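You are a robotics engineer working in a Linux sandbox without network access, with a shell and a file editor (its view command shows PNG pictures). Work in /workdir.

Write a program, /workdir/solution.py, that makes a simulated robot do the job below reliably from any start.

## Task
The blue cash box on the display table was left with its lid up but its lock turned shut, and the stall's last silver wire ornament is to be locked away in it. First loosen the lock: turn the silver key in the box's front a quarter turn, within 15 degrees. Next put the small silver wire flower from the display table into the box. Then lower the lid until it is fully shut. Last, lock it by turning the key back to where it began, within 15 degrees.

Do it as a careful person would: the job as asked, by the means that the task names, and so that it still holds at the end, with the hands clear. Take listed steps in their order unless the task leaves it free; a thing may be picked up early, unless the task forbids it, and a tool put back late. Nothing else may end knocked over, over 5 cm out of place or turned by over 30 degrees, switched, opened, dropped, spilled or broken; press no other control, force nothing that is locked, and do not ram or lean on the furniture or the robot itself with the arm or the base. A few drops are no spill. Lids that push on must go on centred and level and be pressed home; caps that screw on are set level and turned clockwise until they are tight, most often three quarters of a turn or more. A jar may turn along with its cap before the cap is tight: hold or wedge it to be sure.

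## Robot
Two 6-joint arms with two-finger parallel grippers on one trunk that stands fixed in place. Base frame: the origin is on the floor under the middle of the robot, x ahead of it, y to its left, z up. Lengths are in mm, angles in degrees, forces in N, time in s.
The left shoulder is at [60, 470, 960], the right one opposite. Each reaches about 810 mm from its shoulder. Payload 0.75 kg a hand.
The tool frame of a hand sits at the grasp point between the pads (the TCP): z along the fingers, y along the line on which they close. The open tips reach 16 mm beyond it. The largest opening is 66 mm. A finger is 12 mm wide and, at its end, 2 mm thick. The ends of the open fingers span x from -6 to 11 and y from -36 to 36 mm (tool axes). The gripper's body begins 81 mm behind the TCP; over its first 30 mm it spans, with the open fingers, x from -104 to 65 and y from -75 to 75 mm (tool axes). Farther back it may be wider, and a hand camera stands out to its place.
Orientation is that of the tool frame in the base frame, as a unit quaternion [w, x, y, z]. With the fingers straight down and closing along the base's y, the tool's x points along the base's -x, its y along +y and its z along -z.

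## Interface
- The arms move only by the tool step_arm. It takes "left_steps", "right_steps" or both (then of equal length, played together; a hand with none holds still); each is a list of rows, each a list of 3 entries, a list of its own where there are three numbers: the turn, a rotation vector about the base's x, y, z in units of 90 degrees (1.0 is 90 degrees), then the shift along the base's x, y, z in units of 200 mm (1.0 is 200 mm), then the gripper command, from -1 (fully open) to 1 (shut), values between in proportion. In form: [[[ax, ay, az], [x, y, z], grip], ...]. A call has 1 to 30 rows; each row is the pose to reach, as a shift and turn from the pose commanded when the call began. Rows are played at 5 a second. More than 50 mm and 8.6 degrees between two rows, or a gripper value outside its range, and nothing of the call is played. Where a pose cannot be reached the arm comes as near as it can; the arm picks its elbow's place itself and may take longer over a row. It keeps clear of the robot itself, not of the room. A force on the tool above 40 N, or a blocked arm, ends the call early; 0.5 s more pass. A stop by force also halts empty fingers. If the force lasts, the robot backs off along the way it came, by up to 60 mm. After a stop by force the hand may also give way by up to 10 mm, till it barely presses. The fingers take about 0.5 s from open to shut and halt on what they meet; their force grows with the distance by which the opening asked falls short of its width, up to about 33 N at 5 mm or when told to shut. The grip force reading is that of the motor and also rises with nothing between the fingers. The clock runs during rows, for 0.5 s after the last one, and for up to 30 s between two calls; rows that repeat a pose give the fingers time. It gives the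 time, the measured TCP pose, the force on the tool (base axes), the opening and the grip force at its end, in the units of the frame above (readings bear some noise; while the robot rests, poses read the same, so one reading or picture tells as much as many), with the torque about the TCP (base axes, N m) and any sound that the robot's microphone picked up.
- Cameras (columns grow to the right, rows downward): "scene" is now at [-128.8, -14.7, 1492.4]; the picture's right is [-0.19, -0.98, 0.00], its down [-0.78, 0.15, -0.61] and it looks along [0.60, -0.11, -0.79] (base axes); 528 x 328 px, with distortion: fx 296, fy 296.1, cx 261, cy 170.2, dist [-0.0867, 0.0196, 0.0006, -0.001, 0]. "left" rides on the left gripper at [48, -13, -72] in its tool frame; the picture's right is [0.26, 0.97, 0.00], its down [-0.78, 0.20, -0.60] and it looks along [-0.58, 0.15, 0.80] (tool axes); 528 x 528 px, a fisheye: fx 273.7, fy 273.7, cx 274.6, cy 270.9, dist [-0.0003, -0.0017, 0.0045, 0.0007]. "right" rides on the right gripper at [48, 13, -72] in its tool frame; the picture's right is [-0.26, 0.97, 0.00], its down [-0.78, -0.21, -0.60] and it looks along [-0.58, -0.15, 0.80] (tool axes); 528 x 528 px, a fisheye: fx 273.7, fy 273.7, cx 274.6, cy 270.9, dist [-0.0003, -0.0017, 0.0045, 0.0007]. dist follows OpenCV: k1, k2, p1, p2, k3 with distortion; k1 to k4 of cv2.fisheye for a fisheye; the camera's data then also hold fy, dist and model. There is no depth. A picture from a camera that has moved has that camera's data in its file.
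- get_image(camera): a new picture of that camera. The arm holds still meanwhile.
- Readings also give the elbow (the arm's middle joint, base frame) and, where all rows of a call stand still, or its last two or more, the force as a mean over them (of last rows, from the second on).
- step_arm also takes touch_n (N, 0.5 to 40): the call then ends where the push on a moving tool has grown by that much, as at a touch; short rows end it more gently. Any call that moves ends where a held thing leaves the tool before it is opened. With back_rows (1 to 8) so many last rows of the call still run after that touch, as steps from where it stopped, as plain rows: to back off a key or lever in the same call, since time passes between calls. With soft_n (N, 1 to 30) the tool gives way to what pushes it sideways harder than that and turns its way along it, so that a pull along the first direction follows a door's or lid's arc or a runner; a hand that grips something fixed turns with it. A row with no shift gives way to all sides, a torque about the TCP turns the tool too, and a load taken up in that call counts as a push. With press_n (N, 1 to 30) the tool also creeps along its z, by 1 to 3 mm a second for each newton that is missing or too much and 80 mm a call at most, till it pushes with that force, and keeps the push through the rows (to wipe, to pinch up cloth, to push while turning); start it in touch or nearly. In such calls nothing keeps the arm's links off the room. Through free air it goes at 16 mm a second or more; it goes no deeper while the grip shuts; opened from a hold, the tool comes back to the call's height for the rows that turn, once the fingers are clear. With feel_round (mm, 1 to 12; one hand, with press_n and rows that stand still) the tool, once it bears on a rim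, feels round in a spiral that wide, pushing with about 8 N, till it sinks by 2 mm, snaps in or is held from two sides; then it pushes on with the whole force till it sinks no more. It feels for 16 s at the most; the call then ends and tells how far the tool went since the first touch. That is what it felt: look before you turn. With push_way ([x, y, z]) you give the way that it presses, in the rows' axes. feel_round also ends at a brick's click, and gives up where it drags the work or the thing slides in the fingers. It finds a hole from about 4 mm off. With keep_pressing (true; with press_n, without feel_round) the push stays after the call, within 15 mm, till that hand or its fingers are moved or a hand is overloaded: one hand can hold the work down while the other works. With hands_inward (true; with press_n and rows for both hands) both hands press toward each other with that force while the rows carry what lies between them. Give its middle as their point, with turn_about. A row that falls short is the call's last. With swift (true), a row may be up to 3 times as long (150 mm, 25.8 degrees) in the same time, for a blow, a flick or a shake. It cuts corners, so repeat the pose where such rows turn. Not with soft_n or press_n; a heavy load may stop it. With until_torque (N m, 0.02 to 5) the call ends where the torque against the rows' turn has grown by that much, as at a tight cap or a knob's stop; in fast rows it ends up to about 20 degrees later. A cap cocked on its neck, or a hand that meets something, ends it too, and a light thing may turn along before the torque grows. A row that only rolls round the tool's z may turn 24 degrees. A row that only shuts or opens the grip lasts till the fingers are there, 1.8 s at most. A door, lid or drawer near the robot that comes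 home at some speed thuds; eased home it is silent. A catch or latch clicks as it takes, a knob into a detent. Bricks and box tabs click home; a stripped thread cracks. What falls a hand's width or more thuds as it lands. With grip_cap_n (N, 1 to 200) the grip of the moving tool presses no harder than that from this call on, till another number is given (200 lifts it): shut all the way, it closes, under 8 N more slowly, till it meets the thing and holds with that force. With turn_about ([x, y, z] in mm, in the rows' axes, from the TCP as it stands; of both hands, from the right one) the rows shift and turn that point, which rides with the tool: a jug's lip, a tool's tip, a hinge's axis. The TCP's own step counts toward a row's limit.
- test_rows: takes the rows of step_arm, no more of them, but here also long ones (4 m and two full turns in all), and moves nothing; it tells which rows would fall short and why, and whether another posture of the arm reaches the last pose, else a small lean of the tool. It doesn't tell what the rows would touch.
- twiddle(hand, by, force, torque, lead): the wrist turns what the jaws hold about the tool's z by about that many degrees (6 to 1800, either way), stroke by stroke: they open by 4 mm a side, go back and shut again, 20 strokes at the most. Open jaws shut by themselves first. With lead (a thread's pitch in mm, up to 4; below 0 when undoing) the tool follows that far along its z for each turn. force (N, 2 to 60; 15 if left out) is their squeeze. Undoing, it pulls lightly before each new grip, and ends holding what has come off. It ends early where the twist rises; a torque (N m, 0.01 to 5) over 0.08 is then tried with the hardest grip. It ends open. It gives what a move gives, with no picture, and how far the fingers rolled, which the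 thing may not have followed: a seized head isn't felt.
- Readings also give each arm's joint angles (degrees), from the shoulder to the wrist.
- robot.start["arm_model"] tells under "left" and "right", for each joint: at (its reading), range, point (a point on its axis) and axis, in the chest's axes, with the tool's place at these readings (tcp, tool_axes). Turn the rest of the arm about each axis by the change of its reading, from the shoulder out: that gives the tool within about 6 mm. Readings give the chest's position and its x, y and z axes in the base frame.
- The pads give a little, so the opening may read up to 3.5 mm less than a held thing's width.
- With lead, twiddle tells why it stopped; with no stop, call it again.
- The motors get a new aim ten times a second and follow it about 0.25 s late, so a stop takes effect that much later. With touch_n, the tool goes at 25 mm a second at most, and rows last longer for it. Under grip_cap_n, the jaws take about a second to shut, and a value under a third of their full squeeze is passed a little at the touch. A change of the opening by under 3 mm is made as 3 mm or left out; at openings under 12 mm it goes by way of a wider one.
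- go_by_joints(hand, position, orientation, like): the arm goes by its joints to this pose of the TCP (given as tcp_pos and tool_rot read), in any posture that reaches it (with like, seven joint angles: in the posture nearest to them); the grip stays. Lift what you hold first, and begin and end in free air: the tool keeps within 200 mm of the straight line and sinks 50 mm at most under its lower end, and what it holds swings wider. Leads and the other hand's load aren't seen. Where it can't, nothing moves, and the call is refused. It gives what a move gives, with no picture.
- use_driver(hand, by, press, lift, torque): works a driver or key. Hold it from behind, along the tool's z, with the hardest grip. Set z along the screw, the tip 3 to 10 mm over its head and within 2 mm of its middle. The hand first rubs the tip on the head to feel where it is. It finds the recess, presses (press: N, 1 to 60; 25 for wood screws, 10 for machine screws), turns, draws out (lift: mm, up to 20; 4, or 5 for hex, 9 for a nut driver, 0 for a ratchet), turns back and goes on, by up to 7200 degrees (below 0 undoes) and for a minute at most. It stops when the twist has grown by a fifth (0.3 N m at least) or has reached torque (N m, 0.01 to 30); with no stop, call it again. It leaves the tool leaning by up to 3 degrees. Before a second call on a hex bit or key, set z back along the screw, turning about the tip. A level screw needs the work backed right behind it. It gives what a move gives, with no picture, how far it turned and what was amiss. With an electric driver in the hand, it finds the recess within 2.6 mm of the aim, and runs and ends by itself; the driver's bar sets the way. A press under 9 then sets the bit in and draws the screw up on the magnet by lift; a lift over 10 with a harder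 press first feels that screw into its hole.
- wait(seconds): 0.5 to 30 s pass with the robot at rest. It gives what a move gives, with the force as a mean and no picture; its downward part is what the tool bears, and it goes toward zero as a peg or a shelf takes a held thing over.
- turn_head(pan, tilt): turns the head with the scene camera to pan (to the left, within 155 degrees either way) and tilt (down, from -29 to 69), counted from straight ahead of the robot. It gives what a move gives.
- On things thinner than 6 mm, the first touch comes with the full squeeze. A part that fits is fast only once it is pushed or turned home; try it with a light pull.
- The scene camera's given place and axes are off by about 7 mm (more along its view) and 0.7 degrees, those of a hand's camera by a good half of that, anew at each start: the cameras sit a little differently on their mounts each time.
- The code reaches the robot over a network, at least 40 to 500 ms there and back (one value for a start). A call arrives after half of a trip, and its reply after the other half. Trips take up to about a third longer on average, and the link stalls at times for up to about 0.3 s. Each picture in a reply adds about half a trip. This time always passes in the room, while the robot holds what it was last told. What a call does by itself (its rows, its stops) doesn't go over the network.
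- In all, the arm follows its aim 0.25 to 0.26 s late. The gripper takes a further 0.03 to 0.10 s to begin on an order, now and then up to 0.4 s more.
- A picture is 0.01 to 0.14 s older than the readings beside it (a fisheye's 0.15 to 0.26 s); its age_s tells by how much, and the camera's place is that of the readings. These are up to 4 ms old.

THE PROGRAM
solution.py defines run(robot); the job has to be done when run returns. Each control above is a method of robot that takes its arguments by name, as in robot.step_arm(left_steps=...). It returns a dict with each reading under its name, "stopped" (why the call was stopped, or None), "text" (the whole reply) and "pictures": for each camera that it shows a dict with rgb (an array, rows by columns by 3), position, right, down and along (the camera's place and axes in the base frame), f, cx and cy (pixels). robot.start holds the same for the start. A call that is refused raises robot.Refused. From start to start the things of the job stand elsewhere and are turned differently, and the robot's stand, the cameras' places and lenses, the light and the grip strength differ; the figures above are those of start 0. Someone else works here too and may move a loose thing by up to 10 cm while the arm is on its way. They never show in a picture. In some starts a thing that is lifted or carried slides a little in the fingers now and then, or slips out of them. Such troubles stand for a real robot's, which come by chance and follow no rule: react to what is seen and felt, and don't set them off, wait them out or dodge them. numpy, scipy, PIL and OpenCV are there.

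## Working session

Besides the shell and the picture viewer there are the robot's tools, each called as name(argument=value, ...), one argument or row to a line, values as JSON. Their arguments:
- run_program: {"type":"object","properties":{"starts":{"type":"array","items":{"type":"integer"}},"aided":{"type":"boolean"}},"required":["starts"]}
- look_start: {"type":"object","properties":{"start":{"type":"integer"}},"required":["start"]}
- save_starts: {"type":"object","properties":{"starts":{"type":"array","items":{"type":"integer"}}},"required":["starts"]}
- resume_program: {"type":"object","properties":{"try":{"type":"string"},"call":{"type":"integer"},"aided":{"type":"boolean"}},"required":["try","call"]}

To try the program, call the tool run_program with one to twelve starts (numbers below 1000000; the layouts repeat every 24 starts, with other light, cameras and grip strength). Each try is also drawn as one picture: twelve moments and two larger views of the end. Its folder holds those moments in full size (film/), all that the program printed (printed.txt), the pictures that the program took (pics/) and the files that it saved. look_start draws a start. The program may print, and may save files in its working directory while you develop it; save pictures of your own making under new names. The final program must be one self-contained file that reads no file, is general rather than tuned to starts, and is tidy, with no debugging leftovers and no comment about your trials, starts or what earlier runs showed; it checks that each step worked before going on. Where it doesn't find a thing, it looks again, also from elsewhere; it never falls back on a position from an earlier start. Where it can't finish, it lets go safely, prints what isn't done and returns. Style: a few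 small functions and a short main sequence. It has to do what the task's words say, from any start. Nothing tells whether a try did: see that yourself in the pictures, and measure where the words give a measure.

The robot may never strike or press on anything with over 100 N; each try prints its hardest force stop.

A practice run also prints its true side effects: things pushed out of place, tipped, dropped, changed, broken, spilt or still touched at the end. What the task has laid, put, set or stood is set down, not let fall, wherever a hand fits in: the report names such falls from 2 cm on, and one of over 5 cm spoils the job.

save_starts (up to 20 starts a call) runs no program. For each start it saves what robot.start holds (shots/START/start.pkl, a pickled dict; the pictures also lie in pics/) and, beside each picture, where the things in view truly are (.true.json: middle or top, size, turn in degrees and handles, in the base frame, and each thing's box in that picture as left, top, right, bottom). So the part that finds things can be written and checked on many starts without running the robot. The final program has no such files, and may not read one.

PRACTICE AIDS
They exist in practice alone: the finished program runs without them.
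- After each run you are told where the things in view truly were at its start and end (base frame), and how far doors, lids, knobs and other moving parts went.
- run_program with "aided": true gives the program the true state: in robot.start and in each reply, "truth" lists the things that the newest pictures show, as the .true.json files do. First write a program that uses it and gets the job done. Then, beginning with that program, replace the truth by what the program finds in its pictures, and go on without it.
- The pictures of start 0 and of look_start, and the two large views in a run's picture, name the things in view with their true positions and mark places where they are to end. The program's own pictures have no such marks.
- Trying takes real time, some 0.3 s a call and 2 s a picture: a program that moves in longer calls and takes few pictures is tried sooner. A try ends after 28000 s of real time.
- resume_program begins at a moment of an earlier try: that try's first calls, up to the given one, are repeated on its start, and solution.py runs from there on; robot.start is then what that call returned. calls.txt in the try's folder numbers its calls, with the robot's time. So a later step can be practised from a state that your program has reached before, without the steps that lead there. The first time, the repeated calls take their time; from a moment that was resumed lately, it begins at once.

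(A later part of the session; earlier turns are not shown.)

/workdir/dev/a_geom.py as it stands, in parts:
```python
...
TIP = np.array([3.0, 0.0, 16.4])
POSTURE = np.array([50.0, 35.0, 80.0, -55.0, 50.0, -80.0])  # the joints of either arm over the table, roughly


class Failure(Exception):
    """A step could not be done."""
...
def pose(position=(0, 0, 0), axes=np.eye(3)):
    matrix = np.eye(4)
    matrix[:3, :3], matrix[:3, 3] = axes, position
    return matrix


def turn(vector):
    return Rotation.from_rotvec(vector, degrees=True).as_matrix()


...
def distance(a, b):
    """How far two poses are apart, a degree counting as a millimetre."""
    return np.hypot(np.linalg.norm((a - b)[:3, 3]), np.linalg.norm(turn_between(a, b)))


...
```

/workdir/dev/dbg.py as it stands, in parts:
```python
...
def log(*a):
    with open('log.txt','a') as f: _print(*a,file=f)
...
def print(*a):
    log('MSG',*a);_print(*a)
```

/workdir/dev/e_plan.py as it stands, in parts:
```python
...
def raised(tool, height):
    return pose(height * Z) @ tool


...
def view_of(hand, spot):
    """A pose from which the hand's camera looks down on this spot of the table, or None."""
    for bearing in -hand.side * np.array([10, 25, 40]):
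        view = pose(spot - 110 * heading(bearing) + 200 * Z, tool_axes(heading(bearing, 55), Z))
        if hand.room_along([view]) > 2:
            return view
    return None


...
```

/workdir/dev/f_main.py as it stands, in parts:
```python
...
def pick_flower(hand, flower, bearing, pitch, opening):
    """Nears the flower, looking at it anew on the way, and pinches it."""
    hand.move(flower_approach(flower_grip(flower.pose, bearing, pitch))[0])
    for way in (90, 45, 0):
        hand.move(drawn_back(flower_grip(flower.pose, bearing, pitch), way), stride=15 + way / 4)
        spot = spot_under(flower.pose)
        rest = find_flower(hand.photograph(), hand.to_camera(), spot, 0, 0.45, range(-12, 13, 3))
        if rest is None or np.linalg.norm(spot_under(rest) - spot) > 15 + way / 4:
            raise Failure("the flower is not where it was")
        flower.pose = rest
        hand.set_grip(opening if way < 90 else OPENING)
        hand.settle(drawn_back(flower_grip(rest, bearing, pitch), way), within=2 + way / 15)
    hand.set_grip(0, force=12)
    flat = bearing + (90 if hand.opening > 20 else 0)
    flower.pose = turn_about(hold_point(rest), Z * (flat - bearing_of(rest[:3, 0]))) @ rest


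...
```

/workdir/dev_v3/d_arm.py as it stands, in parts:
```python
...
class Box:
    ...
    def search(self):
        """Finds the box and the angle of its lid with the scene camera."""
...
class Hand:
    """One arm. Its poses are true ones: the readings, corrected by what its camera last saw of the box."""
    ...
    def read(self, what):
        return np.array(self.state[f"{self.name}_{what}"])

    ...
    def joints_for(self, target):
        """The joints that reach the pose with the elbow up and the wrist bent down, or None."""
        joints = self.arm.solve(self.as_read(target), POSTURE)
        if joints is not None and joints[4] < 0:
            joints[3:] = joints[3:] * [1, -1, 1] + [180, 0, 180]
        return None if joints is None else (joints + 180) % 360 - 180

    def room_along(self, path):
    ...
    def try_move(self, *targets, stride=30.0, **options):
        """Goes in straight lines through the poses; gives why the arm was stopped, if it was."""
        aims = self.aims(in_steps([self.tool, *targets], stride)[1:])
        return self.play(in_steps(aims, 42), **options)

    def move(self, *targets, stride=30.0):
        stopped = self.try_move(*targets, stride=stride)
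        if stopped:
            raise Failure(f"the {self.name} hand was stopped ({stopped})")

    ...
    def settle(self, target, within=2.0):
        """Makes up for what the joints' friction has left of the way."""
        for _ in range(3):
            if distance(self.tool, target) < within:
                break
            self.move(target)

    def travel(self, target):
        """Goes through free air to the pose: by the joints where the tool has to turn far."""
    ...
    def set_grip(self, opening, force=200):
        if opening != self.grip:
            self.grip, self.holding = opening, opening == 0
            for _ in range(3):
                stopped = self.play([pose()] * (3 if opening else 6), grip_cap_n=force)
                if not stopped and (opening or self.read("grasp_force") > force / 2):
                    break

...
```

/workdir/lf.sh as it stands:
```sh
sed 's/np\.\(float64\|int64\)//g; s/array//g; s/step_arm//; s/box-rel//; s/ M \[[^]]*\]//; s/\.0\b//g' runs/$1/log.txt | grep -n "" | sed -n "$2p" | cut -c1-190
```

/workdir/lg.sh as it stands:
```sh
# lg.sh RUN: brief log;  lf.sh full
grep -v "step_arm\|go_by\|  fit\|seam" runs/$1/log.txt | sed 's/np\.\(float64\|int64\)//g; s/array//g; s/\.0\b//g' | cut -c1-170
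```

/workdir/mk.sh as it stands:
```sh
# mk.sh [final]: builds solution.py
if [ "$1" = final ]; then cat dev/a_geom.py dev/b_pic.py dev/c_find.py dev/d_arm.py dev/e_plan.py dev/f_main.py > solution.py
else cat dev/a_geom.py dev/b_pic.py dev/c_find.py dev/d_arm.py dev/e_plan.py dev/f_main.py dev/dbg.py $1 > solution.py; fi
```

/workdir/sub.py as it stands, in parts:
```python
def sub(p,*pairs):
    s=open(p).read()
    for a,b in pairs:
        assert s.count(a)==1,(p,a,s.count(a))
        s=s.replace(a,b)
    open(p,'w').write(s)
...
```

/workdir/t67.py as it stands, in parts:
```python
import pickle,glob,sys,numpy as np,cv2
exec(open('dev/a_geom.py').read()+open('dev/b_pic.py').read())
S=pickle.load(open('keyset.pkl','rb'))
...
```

```bash
cd /workdir && cat > t69.py <<'E'
import glob,re,numpy as np,collections
Q=[];oor=collections.Counter()
for f in sorted(glob.glob('runs/01[7-9]*/log.txt')+glob.glob('runs/020*/log.txt')):
    ph=''
    for l in open(f):
        m=re.search(r'> (plan_\w+)',l)
        if m: ph=m.group(1)
        m=re.search(r'\] ([lr]) .* q \[([^]]*)\]',l)
        if m: Q.append((m.group(1),ph,np.array(m.group(2).split(),float)))
        if 'out of reach, appr' in l: oor[f[5:-8],ph]+=1
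for k in sorted({q[:2] for q in Q}):
    a=np.array([q[2] for q in Q if q[:2]==k]);print(k,a.min(0),a.max(0))
print(oor)
E
python3 t69.py
```

```text
('l', '') [ 37. -16. 107.   0.  87.  37.] [ 38. -15. 108.   0.  88.  38.]
('l', 'plan_aside') [  -4.  -22.   40.  -37.   26. -165.] [ 64.  50. 133.  19.  87. 156.]
('l', 'plan_key') [ 38. -14.  51. -80.  40. -84.] [ 71.  65. 108.   0.  87.  38.]
('l', 'plan_lid') [  8. -19.  37. -98.  22. -63.] [ 73.  68. 128.  30.  94.  46.]
('l', 'plan_pick') [  38.  -14.   40.  -72.   12. -161.] [ 64.  69. 108.  -0.  87.  38.]
('l', 'plan_release') [  34.  -14.   40.  -76.   27. -162.] [ 65.  69. 114.  -0.  87.  38.]
('r', '') [ 37. -16. 107.   0.  87.  37.] [ 38. -14. 108.   1.  88.  38.]
('r', 'plan_aside') [  30.  -14.   39.  -61.   16. -169.] [ 69.  70. 108.   0.  91.  38.]
('r', 'plan_key') [  24.  -14.   48. -122.    4. -170.] [ 70.  66. 110.  98.  87. 141.]
('r', 'plan_pick') [  21.  -14.   27.  -85.   18. -176.] [ 60.  67. 111.   0. 100.  38.]
('r', 'plan_release') [  32.  -14.   31.  -65.   14. -176.] [ 67.  69. 112.  -0.  87.  38.]
Counter({('020_start122', 'plan_pick'): 40, ('020_start112', 'plan_pick'): 1})
```

```bash
cd /workdir && grep -n " l .* 1[3-7][0-9]\.\] w" runs/01[7-9]*/log.txt runs/020*/log.txt | cut -c1-150; grep -n "out of reach, appr" runs/020_start112/log.txt | cut -c1-330
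```

```text
runs/017_start71/log.txt:99:  [98.5] l go_by_joints  box-rel [105.9 393.9 183.9] q [ -4.   6. 116.  18.  26. 149.] w 66.1 0.1 F [16.  1. -3.] M [ 0.1 
runs/017_start71/log.txt:108:  [102.8] l step_arm  box-rel [116.6 289.2 192.4] q [  6.  19.  94.  15.  38. 148.] w 66.1 0.0 F [-17.   1.  -1.] M [-0.1
runs/017_start71/log.txt:120:  [108.4] l step_arm  box-rel [-45.9 387.3 251.4] q [ 10. -22. 133.  11.  36. 155.] w 66.1 0.1 F [12. -2. -0.] M [-0.1 -0
runs/017_start71/log.txt:183:  [170.6] l go_by_joints  box-rel [105.8 393.7 183.7] q [ -4.   6. 116.  18.  26. 149.] w 66.1 0.1 F [15.  1. -3.] M [ 0.
runs/017_start71/log.txt:192:  [174.3] l step_arm  box-rel [120.7 289.4 193.1] q [  5.  19.  93.  15.  38. 148.] w 66.1 0.1 F [-16.   1.  -2.] M [ 0. 
runs/017_start71/log.txt:204:  [179.4] l step_arm  box-rel [-47.5 390.7 252.2] q [ 10. -22. 133.  11.  37. 155.] w 66.1 0.0 F [13. -1.  0.] M [-0.1 -0
runs/017_start71/log.txt:269:  [242.4] l go_by_joints  box-rel [105.8 393.6 183.5] q [ -4.   6. 116.  19.  26. 149.] w 66.1 0.0 F [14.  0. -4.] M [ 0.
runs/017_start71/log.txt:278:  [246.3] l step_arm  box-rel [119.2 290.7 192.6] q [  5.  19.  94.  15.  37. 147.] w 66.1 0.0 F [-16.   2.  -2.] M [-0.1
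runs/017_start71/log.txt:290:  [251.6] l step_arm  box-rel [-44.6 389.3 254.9] q [ 10. -22. 132.  11.  38. 154.] w 66.1 0.1 F [13. -2.  0.] M [-0.1 -0
runs/017_start71/log.txt:352:  [313.5] l go_by_joints  box-rel [106.3 394.1 183.5] q [ -4.   7. 116.  19.  26. 149.] w 66.1 0.1 F [17.  1. -3.] M [ 0.
runs/017_start71/log.txt:361:  [317.4] l step_arm  box-rel [119.5 287.9 193.1] q [  5.  19.  94.  16.  37. 147.] w 66.1 0.0 F [-17.   2.  -2.] M [-0.1
runs/017_start71/log.txt:373:  [322.8] l step_arm  box-rel [-48.  387.8 251. ] q [ 10. -22. 133.  12.  36. 154.] w 66.1 0.1 F [13. -1. -1.] M [-0.1 -0
runs/017_start71/log.txt:435:  [389.5] l go_by_joints  box-rel [106.5 394.1 183.5] q [ -4.   7. 116.  19.  26. 148.] w 66.1 0.1 F [12.  0. -4.] M [ 0.
runs/017_start71/log.txt:444:  [393.6] l step_arm  box-rel [118.1 289.7 192.1] q [  5.  19.  93.  15.  38. 148.] w 66.1 0.0 F [-16.   2.  -1.] M [-0.1
runs/017_start71/log.txt:456:  [399.4] l step_arm  box-rel [-47.3 388.8 253.2] q [ 10. -22. 133.  10.  37. 156.] w 66.1 0.1 F [12. -1.  1.] M [-0.1 -0
runs/017_start71/log.txt:519:  [460.4] l go_by_joints  box-rel [105.7 393.4 183.7] q [ -4.   6. 116.  19.  26. 149.] w 66.1 0.0 F [16.  0. -4.] M [ 0.
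runs/017_start71/log.txt:528:  [464.5] l step_arm  box-rel [121.6 288.4 192.4] q [  5.  20.  92.  15.  38. 147.] w 66.1 0.1 F [-16.   2.  -2.] M [ 0. 
runs/017_start71/log.txt:540:  [469.8] l step_arm  box-rel [-50.7 389.1 254. ] q [ 11. -22. 133.  10.  37. 156.] w 66.1 0.1 F [13. -1.  1.] M [-0.1 -0
103:  [101.6] r step_arm  box-rel [ -90.1 -210.8   75. ] q [  48.   57.   48.  -24.   67. -175.] w 8.6 11.4 F [12. 12. -6.] M [-0.   0.1 -0.1]  ['right hand out of reach, approached as far as the arm can: row 13 (row 13: joint 6 at its end (1 is at the shoulder); short by 1.0 mm and 3.0 degrees)']
```

```bash
cd /workdir && grep -h "grip_cap_n': 12" runs/01[6-9]*/log.txt runs/020*/log.txt | sed 's/.* w \([0-9.]*\) \([0-9.]*\) .*/\1 \2/' | sort -n | tr '\n' ';'
```

```text
0.0 20.3;0.0 3.8;0.0 4.1;0.0 4.7;0.0 4.7;0.0 5.0;0.0 5.2;4.8 14.2;5.2 13.3;6.0 13.4;6.0 13.9;6.0 14.1;6.5 19.2;6.7 23.9;6.8 20.3;6.8 20.4;6.8 23.7;6.9 24.6;7.0 21.5;7.2 20.5;7.4 20.8;7.4 20.8;7.4 21.8;7.6 12.3;7.6 20.7;7.6 21.2;7.7 21.4;7.8 10.8;7.8 11.4;7.8 11.9;7.9 12.1;7.9 19.4;7.9 19.4;7.9 20.7;8.0 12.1;8.0 14.7;8.0 15.4;8.0 16.5;8.0 19.4;8.0 21.0;8.0 21.3;8.1 15.9;8.1 18.1;8.1 20.5;8.2 19.0;8.2 20.1;8.3 12.1;8.3 16.6;8.3 19.4;8.4 17.3;8.4 19.0;8.5 11.5;8.5 12.7;8.5 16.5;8.5 17.0;8.6 11.8;8.6 18.5;8.9 12.2;9.0 14.6;9.2 14.3;21.1 0.1;46.7 10.5;47.8 9.6;
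```

```bash
cd /workdir && grep -n "grip_cap_n': 12.* w 0.0" runs/01[6-9]*/log.txt runs/020*/log.txt | cut -c1-140; grep -n "find_flower.*, -0.4, " runs/0*/log.txt | cut -c1-140 | head -20
```

```text
runs/020_start122/log.txt:204:  [235.1] r step_arm {'grip_cap_n': 12} box-rel [-186.  -122.8   98.6] q [  36.   41.   75.   -4.   38. -175.]
runs/020_start122/log.txt:205:  [237.1] r step_arm {'grip_cap_n': 12} box-rel [-185.8 -122.8   98.6] q [  36.   41.   75.   -4.   38. -176.]
runs/020_start122/log.txt:206:  [239.0] r step_arm {'grip_cap_n': 12} box-rel [-186.  -122.8   98.3] q [  36.   41.   75.   -4.   38. -176.]
runs/020_start122/log.txt:272:  [303.4] r step_arm {'grip_cap_n': 12} box-rel [-182.5 -122.8   93.6] q [  36.   42.   75.   -5.   37. -175.]
runs/020_start122/log.txt:273:  [305.3] r step_arm {'grip_cap_n': 12} box-rel [-182.5 -122.8   93.4] q [  36.   42.   75.   -5.   37. -175.]
runs/020_start122/log.txt:274:  [307.2] r step_arm {'grip_cap_n': 12} box-rel [-182.6 -122.7   93.2] q [  36.   42.   75.   -5.   37. -175.]
runs/020_start122/log.txt:340:  [371.5] r step_arm {'grip_cap_n': 12} box-rel [-185.5 -123.5   97.9] q [  36.   41.   75.   -4.   38. -175.]
```

```bash
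cd /workdir && python3 - <<'E'
from sub import *
sub('dev/d_arm.py',("        return None if joints is None else (joints + 180) % 360 - 180\n","        return None if joints is None else (joints - LOWEST) % 360 + LOWEST\n"),
('''        for _ in range(3):
            if distance(self.tool, target) < within:
                break
            self.move(target)
''','''        for _ in range(3):
            if distance(self.tool, target) > within:
                self.move(target)
        if distance(self.tool, target) > within + 15:
            raise Failure(f"the {self.name} hand does not get to where it should go")
'''))
sub('dev/a_geom.py',("# the joints of either arm over the table, roughly\n","# the joints of either arm over the table, roughly\nLOWEST = np.array([-180, -180, -180, -180, -180, -220])  # joints count from here, so no reach needs a full roll\n"))
sub('dev/e_plan.py',("np.array([10, 25, 40]):","np.array([10, 25, 40, -10, -25]):"))
sub('dev/f_main.py',('''    hand.set_grip(0, force=12)
''','''    hand.set_grip(0, force=12)
    if hand.opening < 1:
        raise Failure("the fingers have missed the flower")
'''))
s=open('dev/dbg.py').read()
s+='''_settle=Hand.settle
def _dsettle(self,target,within=2.0):
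    _settle(self,target,within)
    if distance(self.tool,target)>within+3: log('    residual',round(distance(self.tool,target)-within,1))
Hand.settle=_dsettle
'''
open('dev/dbg.py','w').write(s)
E
grep -n "find_flower.* -0\.[0-9]" runs/020*/log.txt | sed 's/np\.\(float64\|int64\)//g; s/array//g' | cut -c1-140 | head -20; sh lg.sh 020_start112 | sed "s/'ox key[^]]*\], //; s/'ox lid.*//" | grep -v "photo" | awk '/TRUTH/{if($0==t)next;t=$0} {print}' | sed -n 8,60p
```

```text
  > plan_key ('left', (0, 39)) (0.1s)
  has_moved False
  locate [560.6 163.9 740. ] 12.8 105 (1.5s)
  > find_flower (([523.6, -57.1, 740. ]), -64, 1, 0.85) (2.1s)
  clutter 2162 3
  > plan_pick [-20.   65.   64.4] (0.5s)
  > find_flower (([526.1, -60.1, 743. ]), -64, 1, 0.89) (0.3s)
  > find_flower (([525.8, -59.2, 746. ]), -68, 1, 0.91) (0.3s)
  > find_flower (([524.5, -59.4, 740. ]), -64, 1, 0.69) (0.3s)
MSG hook flower -75
    TRUTH {'flower': [[530, -75, 799], 44, 26], 'sh box': [[568, 147, 768], -78, 0], 
MSG Putting the flower in: the flower is not in the box yet
  locate [561.1 164.  740. ] 12.8 105 (1.5s)
    TRUTH {'flower': [[533, -92, 762], 42, 0], 'sh box': [[568, 147, 768], -78, 0], 
  > find_flower (([526.5, -76.4, 740. ]), 42, 1, 0.76) (2.2s)
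  clutter 1995 3
  > plan_pick [28. 56. 66.] (0.6s)
  > find_flower (([521.3, -77.3, 749. ]), 41, 1, 0.83) (0.2s)
  > find_flower (([522.9, -77.8, 746. ]), 45, 1, 0.83) (0.3s)
  > find_flower (([525.2, -75.8, 740. ]), 41, 1, 0.75) (0.3s)
  > plan_release (([536. ,  72.5, 788.5]), 40, 46, (4)) (2.9s)
    TRUTH {'flower': [[535, 47, 850], 45, 10], 'sh box': [[568, 147, 768], -78, 0], 
    TRUTH {'flower': [[544, 60, 838], 45, 10], 'sh box': [[568, 147, 768], -78, 0], 
    TRUTH {'flower': [[549, 59, 775], 44, 9], 'sh box': [[568, 147, 768], -78, 0], 
    TRUTH {'flower': [[552, 62, 764], 49, 0], 'sh box': [[568, 147, 768], -78, 0], 
  > wire_inside 333 (0.0s)
  locate [560.9 163.9 740. ] 12.8 105 (1.5s)
  > plan_lid ((13, 95, -20, 55), -5) (0.3s)
  has_moved False
MSG hook lid 2
MSG Shutting the lid: hook
  locate [560.9 163.9 740. ] 12.8 105 (5.8s)
  > plan_lid ((13, 95, -20, 55), -5) (0.3s)
  has_moved False
    TRUTH {'flower': [[552, 61, 764], 49, 0], 'sh box': [[568, 147, 768], -78, 0], 
    TRUTH {'flower': [[552, 61, 764], 50, 0], 'sh box': [[567, 146, 768], -77, 0], 
  locate [560.9 163.3 740. ] 13 0 (1.4s)
  > plan_key ('left', (0, 39)) (0.1s)
  has_moved False
MSG hook key 45
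MSG Locking the box: the key has not turned
  locate [563.5 163.4 740. ] 13.3 0 (1.4s)
  > plan_key ('left', (0, 39)) (0.1s)
    TRUTH {'flower': [[555, 61, 764], 50, 0], 'sh box': [[569, 146, 768], -77, 0], 
  has_moved False
    TRUTH {'flower': [[555, 61, 764], 50, 0], 'sh box': [[570, 146, 768], -77, 0], 
```

```bash
cd /workdir && for s in 123 124 114; do echo == $s; sh lg.sh 020_start$s | sed "s/'ox key[^]]*\], //; s/'sh box.*//" | grep -v "photo" | awk '/TRUTH/{if($0==t)next;t=$0} {print}' | sed -n '/hook flower/,/plan_lid/p'; done; grep -l "'flower': \[\[[^]]*\], [-0-9.]*, 1[01][0-9]" runs/*/log.txt
```

```text
== 123
MSG hook flower 75
    TRUTH {'flower': [[535, -158, 806], -47, 37], 
MSG Putting the flower in: the flower is not in the box yet
  locate [574.3  64.3 740. ] 24 105 (1.7s)
    TRUTH {'flower': [[533, -143, 762], -33, 0], 
  > find_flower (([ 525.2, -139.9,  740. ]), -30, 1, 0.82) (2.2s)
  clutter 1926 3
  > plan_pick [-8. 48. 66.] (0.7s)
  > find_flower (([ 525.2, -142.9,  740. ]), -34, 1, 0.85) (0.3s)
  > find_flower (([ 526.2, -143.9,  740. ]), -34, 1, 0.86) (0.3s)
  > find_flower (([ 526.2, -143.9,  740. ]), -34, 1, 0.86) (0.3s)
  > plan_release (([582.4, -18.6, 780.6]), 24, 48, (1)) (1.0s)
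    TRUTH {'flower': [[574, -21, 847], 25, 2], 
    TRUTH {'flower': [[598, -16, 829], 24, 2], 
    TRUTH {'flower': [[599, -18, 773], 25, 2], 
    TRUTH {'flower': [[603, -15, 764], 18, 0], 
  > wire_inside 501 (0.0s)
  locate [574.3  64.2 740. ] 24.1 105 (1.6s)
  > plan_lid ((13, 95, -20, 55), -5) (0.3s)
== 124
MSG hook flower -75
    TRUTH {'flower': [[552, -189, 799], -1, 47], 
MSG Putting the flower in: the flower is not in the box yet
  locate [593.5  74.8 740. ] 11 105 (1.6s)
    TRUTH {'flower': [[543, -207, 762], 12, 0], 
  has_moved False
  > find_flower (([ 555.5, -207.5,  740. ]), 15, 1, 0.86) (2.3s)
  clutter 1694 3
  > plan_pick [-14.   48.   55.4] (0.9s)
  > find_flower (([ 546.8, -209.6,  737. ]), 11, 1, 0.86) (0.2s)
  > find_flower (([ 548. , -210.5,  734. ]), 15, 1, 0.88) (0.3s)
  > find_flower (([ 549. , -210.5,  734. ]), 15, 1, 0.87) (0.2s)
  > plan_release (([576.4,  -3. , 780.8]), 17, 48, (1)) (1.6s)
    TRUTH {'flower': [[553, -1, 841], 20, 2], 
    TRUTH {'flower': [[570, -2, 831], 21, 2], 
    TRUTH {'flower': [[574, -4, 770], 21, 1], 
    TRUTH {'flower': [[570, -7, 764], 21, 0], 
  > wire_inside 488 (0.0s)
  locate [592.6  74.8 740. ] 11 105 (1.7s)
  > plan_lid ((14, 108, -40, 40), -5) (0.3s)
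== 114
MSG hook flower 75
    TRUTH {'flower': [[601, -108, 808], -40, 47], 
MSG Putting the flower in: the flower is not in the box yet
  locate [636.1  83.3 740. ] 27 105 (1.6s)
    TRUTH {'flower': [[604, -96, 762], -43, 0], 
  > find_flower (([607.1, -96.2, 740. ]), -45, 1, 0.78) (2.2s)
  clutter 1872 3
  > plan_pick [ 4. 48. 66.] (0.5s)
  > find_flower (([603., -93., 731.]), -45, 1, 0.82) (0.2s)
  > find_flower (([603.9, -92.4, 734. ]), -45, 1, 0.83) (0.3s)
  > find_flower (([602.3, -93.8, 737. ]), -45, 1, 0.86) (0.3s)
  > plan_release (([627.8, -16.6, 789.7]), 28, 42, (2.5)) (2.7s)
    TRUTH {'flower': [[622, -19, 857], 33, 5], 
    TRUTH {'flower': [[637, -5, 840], 33, 5], 
    TRUTH {'flower': [[638, -7, 776], 32, 5], 
    TRUTH {'flower': [[642, -4, 764], 27, 0], 
  > wire_inside 374 (0.0s)
  locate [638.3  83.3 740. ] 27.7 105 (1.6s)
  > plan_lid ((14, 108, -40, 40), -5) (0.4s)
```

```bash
cd /workdir && cat > dev/hk3.py <<'E'
# hook: lay the flower on its side
H={}
_cf=carry_flower
def carry_flower(hand,other,box,flower,obstacles):
    if not H.get('f') and hand.opening<20:
        H['f']=1;g=hand.tool;a=150
        log('MSG hook flower',a)
        hand.move(raised(g,60));hand.try_move(raised(g,60)@pose(axes=turn(Z*a)));hand.try_move(raised(g,12)@pose(axes=turn(Z*a)));hand.set_grip(40);hand.try_move(raised(hand.tool,70));hand.try_move(raised(g,70));return
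    return _cf(hand,other,box,flower,obstacles)
E
sh mk.sh dev/hk3.py
```

```text
(no output)
```

run_program(
  starts=[123,128,129,110],
  aided=true,
)

```text
start 123: the program ran to its end; ended at 207 s after 134 calls; force stops 0; side effects: none; picture: runs/022_start123/film.png
truly, at the start (base frame, mm): cash box key middle [500.0, 27.0, 774.0], turned to 0.0 degrees (shut 0.0, open 90.0); wire flower middle [533.0, -164.0, 762.0], turned 12.0 degrees; cash box middle [582.0, 60.0, 768.0], turned -66.0 degrees; cash box lid middle [700.0, 112.0, 874.0], turned to 105.0 degrees (shut 0.0, open 105.0)
truly, at the end (base frame, mm): cash box key middle [503.0, 27.0, 774.0], turned to 1.1 degrees (shut 0.0, open 90.0); cash box middle [585.0, 61.0, 768.0], turned -66.0 degrees; cash box lid middle [582.0, 59.0, 816.0], turned to -0.0 degrees (shut 0.0, open 105.0); potted pink roses middle [538.0, -350.0, 814.0], turned -90.0 degrees; potted scarlet roses middle [585.0, 309.0, 813.0], turned -90.0 degrees; contact card bundle middle [562.0, -489.0, 773.0], turned -104.0 degrees; picture sign middle [614.0, -502.0, 826.0], turned -104.0 degrees; business card stand middle [562.0, -489.0, 760.0], turned -104.0 degrees; black loop flower middle [564.0, -613.0, 836.0], turned -89.0 degrees
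truly, parts that move: cash box key turns from 0 (shut) to 90 (open) degrees: 0 at the start, 0 to 90 on the way, 1.1 at the end; cash box lid turns from 0 (shut) to 105 (open) degrees: 105 at the start, -0 to 105 on the way, -0 at the end; card spinner carousel turns from 0 (shut) to 360 (open) degrees: 0 at the start, 0 to 0 on the way, 0 at the end
Putting the flower in: the flower is not in the box yet

start 128: the program ran to its end; ended at 237 s after 176 calls; force stops 0; side effects: none; picture: runs/022_start128/film.png
truly, at the start (base frame, mm): cash box key middle [502.0, 67.0, 774.0], turned to 0.0 degrees (shut 0.0, open 90.0); wire flower middle [569.0, -119.0, 762.0], turned 74.0 degrees; cash box middle [586.0, 95.0, 768.0], turned -70.0 degrees; cash box lid middle [707.0, 139.0, 874.0], turned to 105.0 degrees (shut 0.0, open 105.0); potted pink roses middle [538.0, -250.0, 814.0], turned -90.0 degrees
truly, at the end (base frame, mm): cash box key middle [567.0, 35.0, 774.0], turned to 0.5 degrees (shut 0.0, open 90.0); cash box middle [644.0, 80.0, 768.0], turned -59.0 degrees; cash box lid middle [641.0, 78.0, 816.0], turned to -0.0 degrees (shut 0.0, open 105.0); potted pink roses middle [538.0, -250.0, 814.0], turned -90.0 degrees; black loop flower middle [563.0, -513.0, 836.0], turned -89.0 degrees; contact card bundle middle [561.0, -389.0, 773.0], turned -104.0 degrees; picture sign middle [614.0, -402.0, 826.0], turned -104.0 degrees; potted scarlet roses middle [585.0, 409.0, 813.0], turned -90.0 degrees; business card stand middle [561.0, -389.0, 760.0], turned -104.0 degrees
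truly, parts that move: cash box key turns from 0 (shut) to 90 (open) degrees: 0 at the start, 0 to 89.5 on the way, 0.5 at the end; cash box lid turns from 0 (shut) to 105 (open) degrees: 105 at the start, -0 to 105 on the way, -0 at the end; card spinner carousel turns from 0 (shut) to 360 (open) degrees: 0 at the start, 0 to 0 on the way, 0 at the end
Unlocking the box: the box has been moved
Putting the flower in: the flower is not in the box yet
Putting the flower in: the flower is not in the box yet

start 129: the program ran to its end; ended at 206 s after 132 calls; force stops 0; side effects: none; picture: runs/022_start129/film.png
truly, at the start (base frame, mm): cash box key middle [508.0, 77.0, 774.0], turned to 0.0 degrees (shut 0.0, open 90.0); wire flower middle [559.0, -94.0, 762.0], turned 92.0 degrees; cash box middle [593.0, 103.0, 768.0], turned -72.0 degrees; cash box lid middle [715.0, 144.0, 874.0], turned to 105.0 degrees (shut 0.0, open 105.0); potted pink roses middle [538.0, -250.0, 814.0], turned -90.0 degrees
truly, at the end (base frame, mm): cash box key middle [512.0, 75.0, 774.0], turned to 0.0 degrees (shut 0.0, open 90.0); cash box middle [596.0, 103.0, 768.0], turned -70.0 degrees; cash box lid middle [593.0, 102.0, 816.0], turned to -0.0 degrees (shut 0.0, open 105.0); potted pink roses middle [538.0, -250.0, 814.0], turned -90.0 degrees; black loop flower middle [564.0, -513.0, 836.0], turned -89.0 degrees; contact card bundle middle [562.0, -389.0, 773.0], turned -104.0 degrees; picture sign middle [614.0, -402.0, 826.0], turned -104.0 degrees; potted scarlet roses middle [585.0, 409.0, 813.0], turned -90.0 degrees; business card stand middle [562.0, -389.0, 760.0], turned -104.0 degrees
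truly, parts that move: cash box key turns from 0 (shut) to 90 (open) degrees: 0 at the start, 0 to 90 on the way, 0 at the end; cash box lid turns from 0 (shut) to 105 (open) degrees: 105 at the start, -0 to 105 on the way, -0 at the end; card spinner carousel turns from 0 (shut) to 360 (open) degrees: 0 at the start, 0 to 0 on the way, 0 at the end
Putting the flower in: the flower is not in the box yet

start 110: the program ran to its end; ended at 255 s after 171 calls; force stops 0; side effects: none; picture: runs/022_start110/film.png
truly, at the start (base frame, mm): cash box key middle [502.0, 67.0, 774.0], turned to 0.0 degrees (shut 0.0, open 90.0); wire flower middle [564.0, -121.0, 762.0], turned 132.0 degrees; cash box middle [586.0, 95.0, 768.0], turned -70.0 degrees; cash box lid middle [707.0, 139.0, 874.0], turned to 105.0 degrees (shut 0.0, open 105.0); potted scarlet roses middle [585.0, 409.0, 813.0], turned -90.0 degrees; potted pink roses middle [538.0, -250.0, 814.0], turned -90.0 degrees; green flower card middle [775.0, 289.0, 1019.0], turned -90.0 degrees; pink flower card middle [799.0, 231.0, 1107.0], turned -90.0 degrees; purple flower card middle [775.0, 289.0, 1220.0], turned -90.0 degrees
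truly, at the end (base frame, mm): cash box key middle [505.0, 65.0, 774.0], turned to 0.1 degrees (shut 0.0, open 90.0); cash box middle [589.0, 95.0, 768.0], turned -69.0 degrees; cash box lid middle [586.0, 94.0, 816.0], turned to -0.0 degrees (shut 0.0, open 105.0); potted pink roses middle [538.0, -250.0, 814.0], turned -90.0 degrees; black loop flower middle [564.0, -513.0, 836.0], turned -89.0 degrees; contact card bundle middle [562.0, -389.0, 773.0], turned -104.0 degrees; picture sign middle [614.0, -402.0, 826.0], turned -104.0 degrees; potted scarlet roses middle [585.0, 409.0, 813.0], turned -90.0 degrees; business card stand middle [562.0, -389.0, 760.0], turned -104.0 degrees
truly, parts that move: cash box key turns from 0 (shut) to 90 (open) degrees: 0 at the start, 0 to 90 on the way, 0.1 at the end; cash box lid turns from 0 (shut) to 105 (open) degrees: 105 at the start, -0 to 105 on the way, -0 at the end; card spinner carousel turns from 0 (shut) to 360 (open) degrees: 0 at the start, 0 to 0 on the way, 0 at the end
Putting the flower in: the flower is not in the box yet
Putting the flower in: the flower is not in the box yet
```

```bash
cd /workdir && for s in 123 128 129 110; do echo == $s; sh lg.sh 022_start$s | sed "s/'ox key[^]]*\], //; s/'sh box.*//" | grep -v "photo" | awk '/TRUTH/{if($0==t)next;t=$0} {print}' | sed -n '/hook flower/,/plan_lid/p'; done; grep -h "residual\|key_angle" runs/022*/log.txt | tr '\n' ' '
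```

```text
== 123
MSG hook flower 150
    TRUTH {'flower': [[544, -158, 781], -108, 65], 
MSG Putting the flower in: the flower is not in the box yet
  locate [575.5  62.8 740. ] 24.7 105 (1.2s)
    TRUTH {'flower': [[509, -145, 750], -41, 115], 
  > find_flower (([ 502. , -143.2,  740. ]), -101, 1, 0.67) (1.7s)
  clutter 1898 3
  > plan_pick [-50.  56.  66.] (0.3s)
  > find_flower (([ 501.4, -132.5,  752. ]), -146, 1, 0.7) (0.2s)
  > find_flower (([ 501.7, -137. ,  755. ]), 8, 1, 0.73) (0.2s)
  > find_flower (([ 505.7, -141. ,  755. ]), 60, 1, 0.67) (0.2s)
  > plan_release (([576.4, -24.7, 775.7]), 31, 56, (1)) (1.4s)
    TRUTH {'flower': [[566, -46, 828], 17, 105], 
    TRUTH {'flower': [[587, -40, 805], 17, 104], 
    TRUTH {'flower': [[589, -43, 754], 17, 109], 
    TRUTH {'flower': [[584, -45, 752], 17, 116], 
  > wire_inside 670 (0.0s)
  locate [575.1  62.6 740. ] 24.8 105 (1.3s)
  > plan_lid ((13, 95, -20, 55), -5) (0.3s)
== 128
MSG hook flower 150
    TRUTH {'flower': [[538, -60, 816], 132, 12], 
MSG Putting the flower in: the flower is not in the box yet
  locate [650.8  79.6 740. ] 31 105 (1.2s)
    TRUTH {'flower': [[541, -57, 762], 131, 0], 
  > find_flower (([551.4, -58.2, 740. ]), 131, 1, 0.81) (1.7s)
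  clutter 1527 3
  > plan_pick [-34.  48.  66.] (0.3s)
  > find_flower (([548.3, -53.2, 743. ]), 131, 1, 0.86) (0.2s)
  > find_flower (([552.3, -57.2, 743. ]), 135, 1, 0.85) (0.2s)
  > find_flower (([553. , -56.4, 746. ]), 131, 1, 0.84) (0.2s)
  > plan_release (([608.2, 132.4, 780.7]), 6, 48, (1)) (0.9s)
    TRUTH {'flower': [[586, 126, 859], -172, 1], 
    TRUTH {'flower': [[607, 139, 827], -172, 3], 
    TRUTH {'flower': [[610, 129, 772], -171, 2], 
    TRUTH {'flower': [[611, 127, 764], -170, 0], 
  > wire_inside 692 (0.0s)
  locate [650.6  79.5 740. ] 31 105 (1.2s)
  > plan_lid ((14, 108, -40, 40), -28) (0.3s)
== 129
MSG hook flower 150
    TRUTH {'flower': [[570, -92, 772], -88, 66], 
MSG Putting the flower in: the flower is not in the box yet
  locate [604.4 103.  740. ] 18.7 105 (1.2s)
    TRUTH {'flower': [[540, -92, 750], -35, 116], 
  > find_flower (([545.1, -92.7, 740. ]), 143, -0.4, 0.65) (1.7s)
  clutter 1929 3
  > plan_pick [10. 48. 66.] (0.4s)
  > find_flower (([552.1, -96.7, 740. ]), -30, -0.4, 0.67) (0.2s)
  > find_flower (([552.1, -96.7, 740. ]), -34, -0.4, 0.69) (0.2s)
  > find_flower (([554.9, -96.3, 731. ]), -30, -0.4, 0.68) (0.2s)
  > plan_release (([588.1,  11.3, 788.8]), 34, 47, (1)) (1.1s)
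    TRUTH {'flower': [[562, -9, 849], 19, 105], 
    TRUTH {'flower': [[590, -1, 829], 20, 105], 
    TRUTH {'flower': [[586, -1, 763], 20, 105], 
    TRUTH {'flower': [[588, -4, 752], 24, 116], 
  > wire_inside 592 (0.0s)
  locate [604.9 102.8 740. ] 19.2 105 (1.2s)
  > plan_lid ((13, 102, -30, 48), -5) (0.2s)
== 110
MSG hook flower 150
    TRUTH {'flower': [[569, -120, 769], 50, 63], 
MSG Putting the flower in: the flower is not in the box yet
  locate [596.2  93.1 740. ] 20.5 105 (1.2s)
    TRUTH {'flower': [[543, -105, 750], 116, 115], 
  > find_flower (([ 552.2, -110.5,  740. ]), 116, -0.4, 0.66) (1.7s)
  clutter 2119 3
  > plan_pick [-26.   56.   60.8] (0.3s)
  > find_flower (([ 548.6, -110.2,  743. ]), 120, -0.4, 0.73) (0.2s)
  > find_flower (([ 550. , -111.4,  740. ]), 120, -0.4, 0.72) (0.2s)
  > find_flower (([ 551. , -111.3,  737. ]), 120, -0.4, 0.71) (0.2s)
    residual 9.1
  > plan_release (([576.4,   3.1, 785.9]), 27, 50, (10)) (1.8s)
    TRUTH {'flower': [[535, -107, 750], 134, 115], 
  > wire_inside 38 (0.0s)
MSG Putting the flower in: the flower is not in the box yet
  locate [596.2  93.4 740. ] 20.7 105 (1.2s)
  > wire_inside 0 (0.0s)
  > find_flower (([ 544.4, -113.1,  740. ]), 135, -0.4, 0.69) (1.7s)
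  clutter 2139 3
  > plan_pick [-20.  56.  53.] (0.4s)
  > find_flower (([ 542.4, -113.1,  740. ]), 135, -0.4, 0.71) (0.2s)
  > find_flower (([ 543.4, -114.1,  740. ]), 139, -0.4, 0.71) (0.2s)
  > find_flower (([ 553. , -108.4,  746. ]), -161, 1, 0.66) (0.2s)
  > plan_release (([580.2,  -2.9, 786.7]), 35, 52, (1)) (1.8s)
    TRUTH {'flower': [[561, -17, 841], -156, 111], 
    TRUTH {'flower': [[581, -10, 810], -154, 111], 
    TRUTH {'flower': [[581, -8, 754], -154, 110], 
    TRUTH {'flower': [[584, -8, 753], -154, 115], 
  > wire_inside 561 (0.0s)
  locate [596.5  93.4 740. ] 20.7 105 (1.2s)
  > plan_lid ((13, 102, -30, 48), -5) (0.2s)
  > key_angle 90 (0.0s)     residual 9.1   > key_angle 0 (0.0s)   > key_angle 90 (0.0s)   > key_angle 0 (0.0s)   > key_angle 90 (0.0s)   > key_angle 3 (0.0s)   > key_angle 84 (0.0s)   > key_angle 0 (0.0s) 
```

```bash
cd /workdir && sh mk.sh
```

```text
(no output)
```

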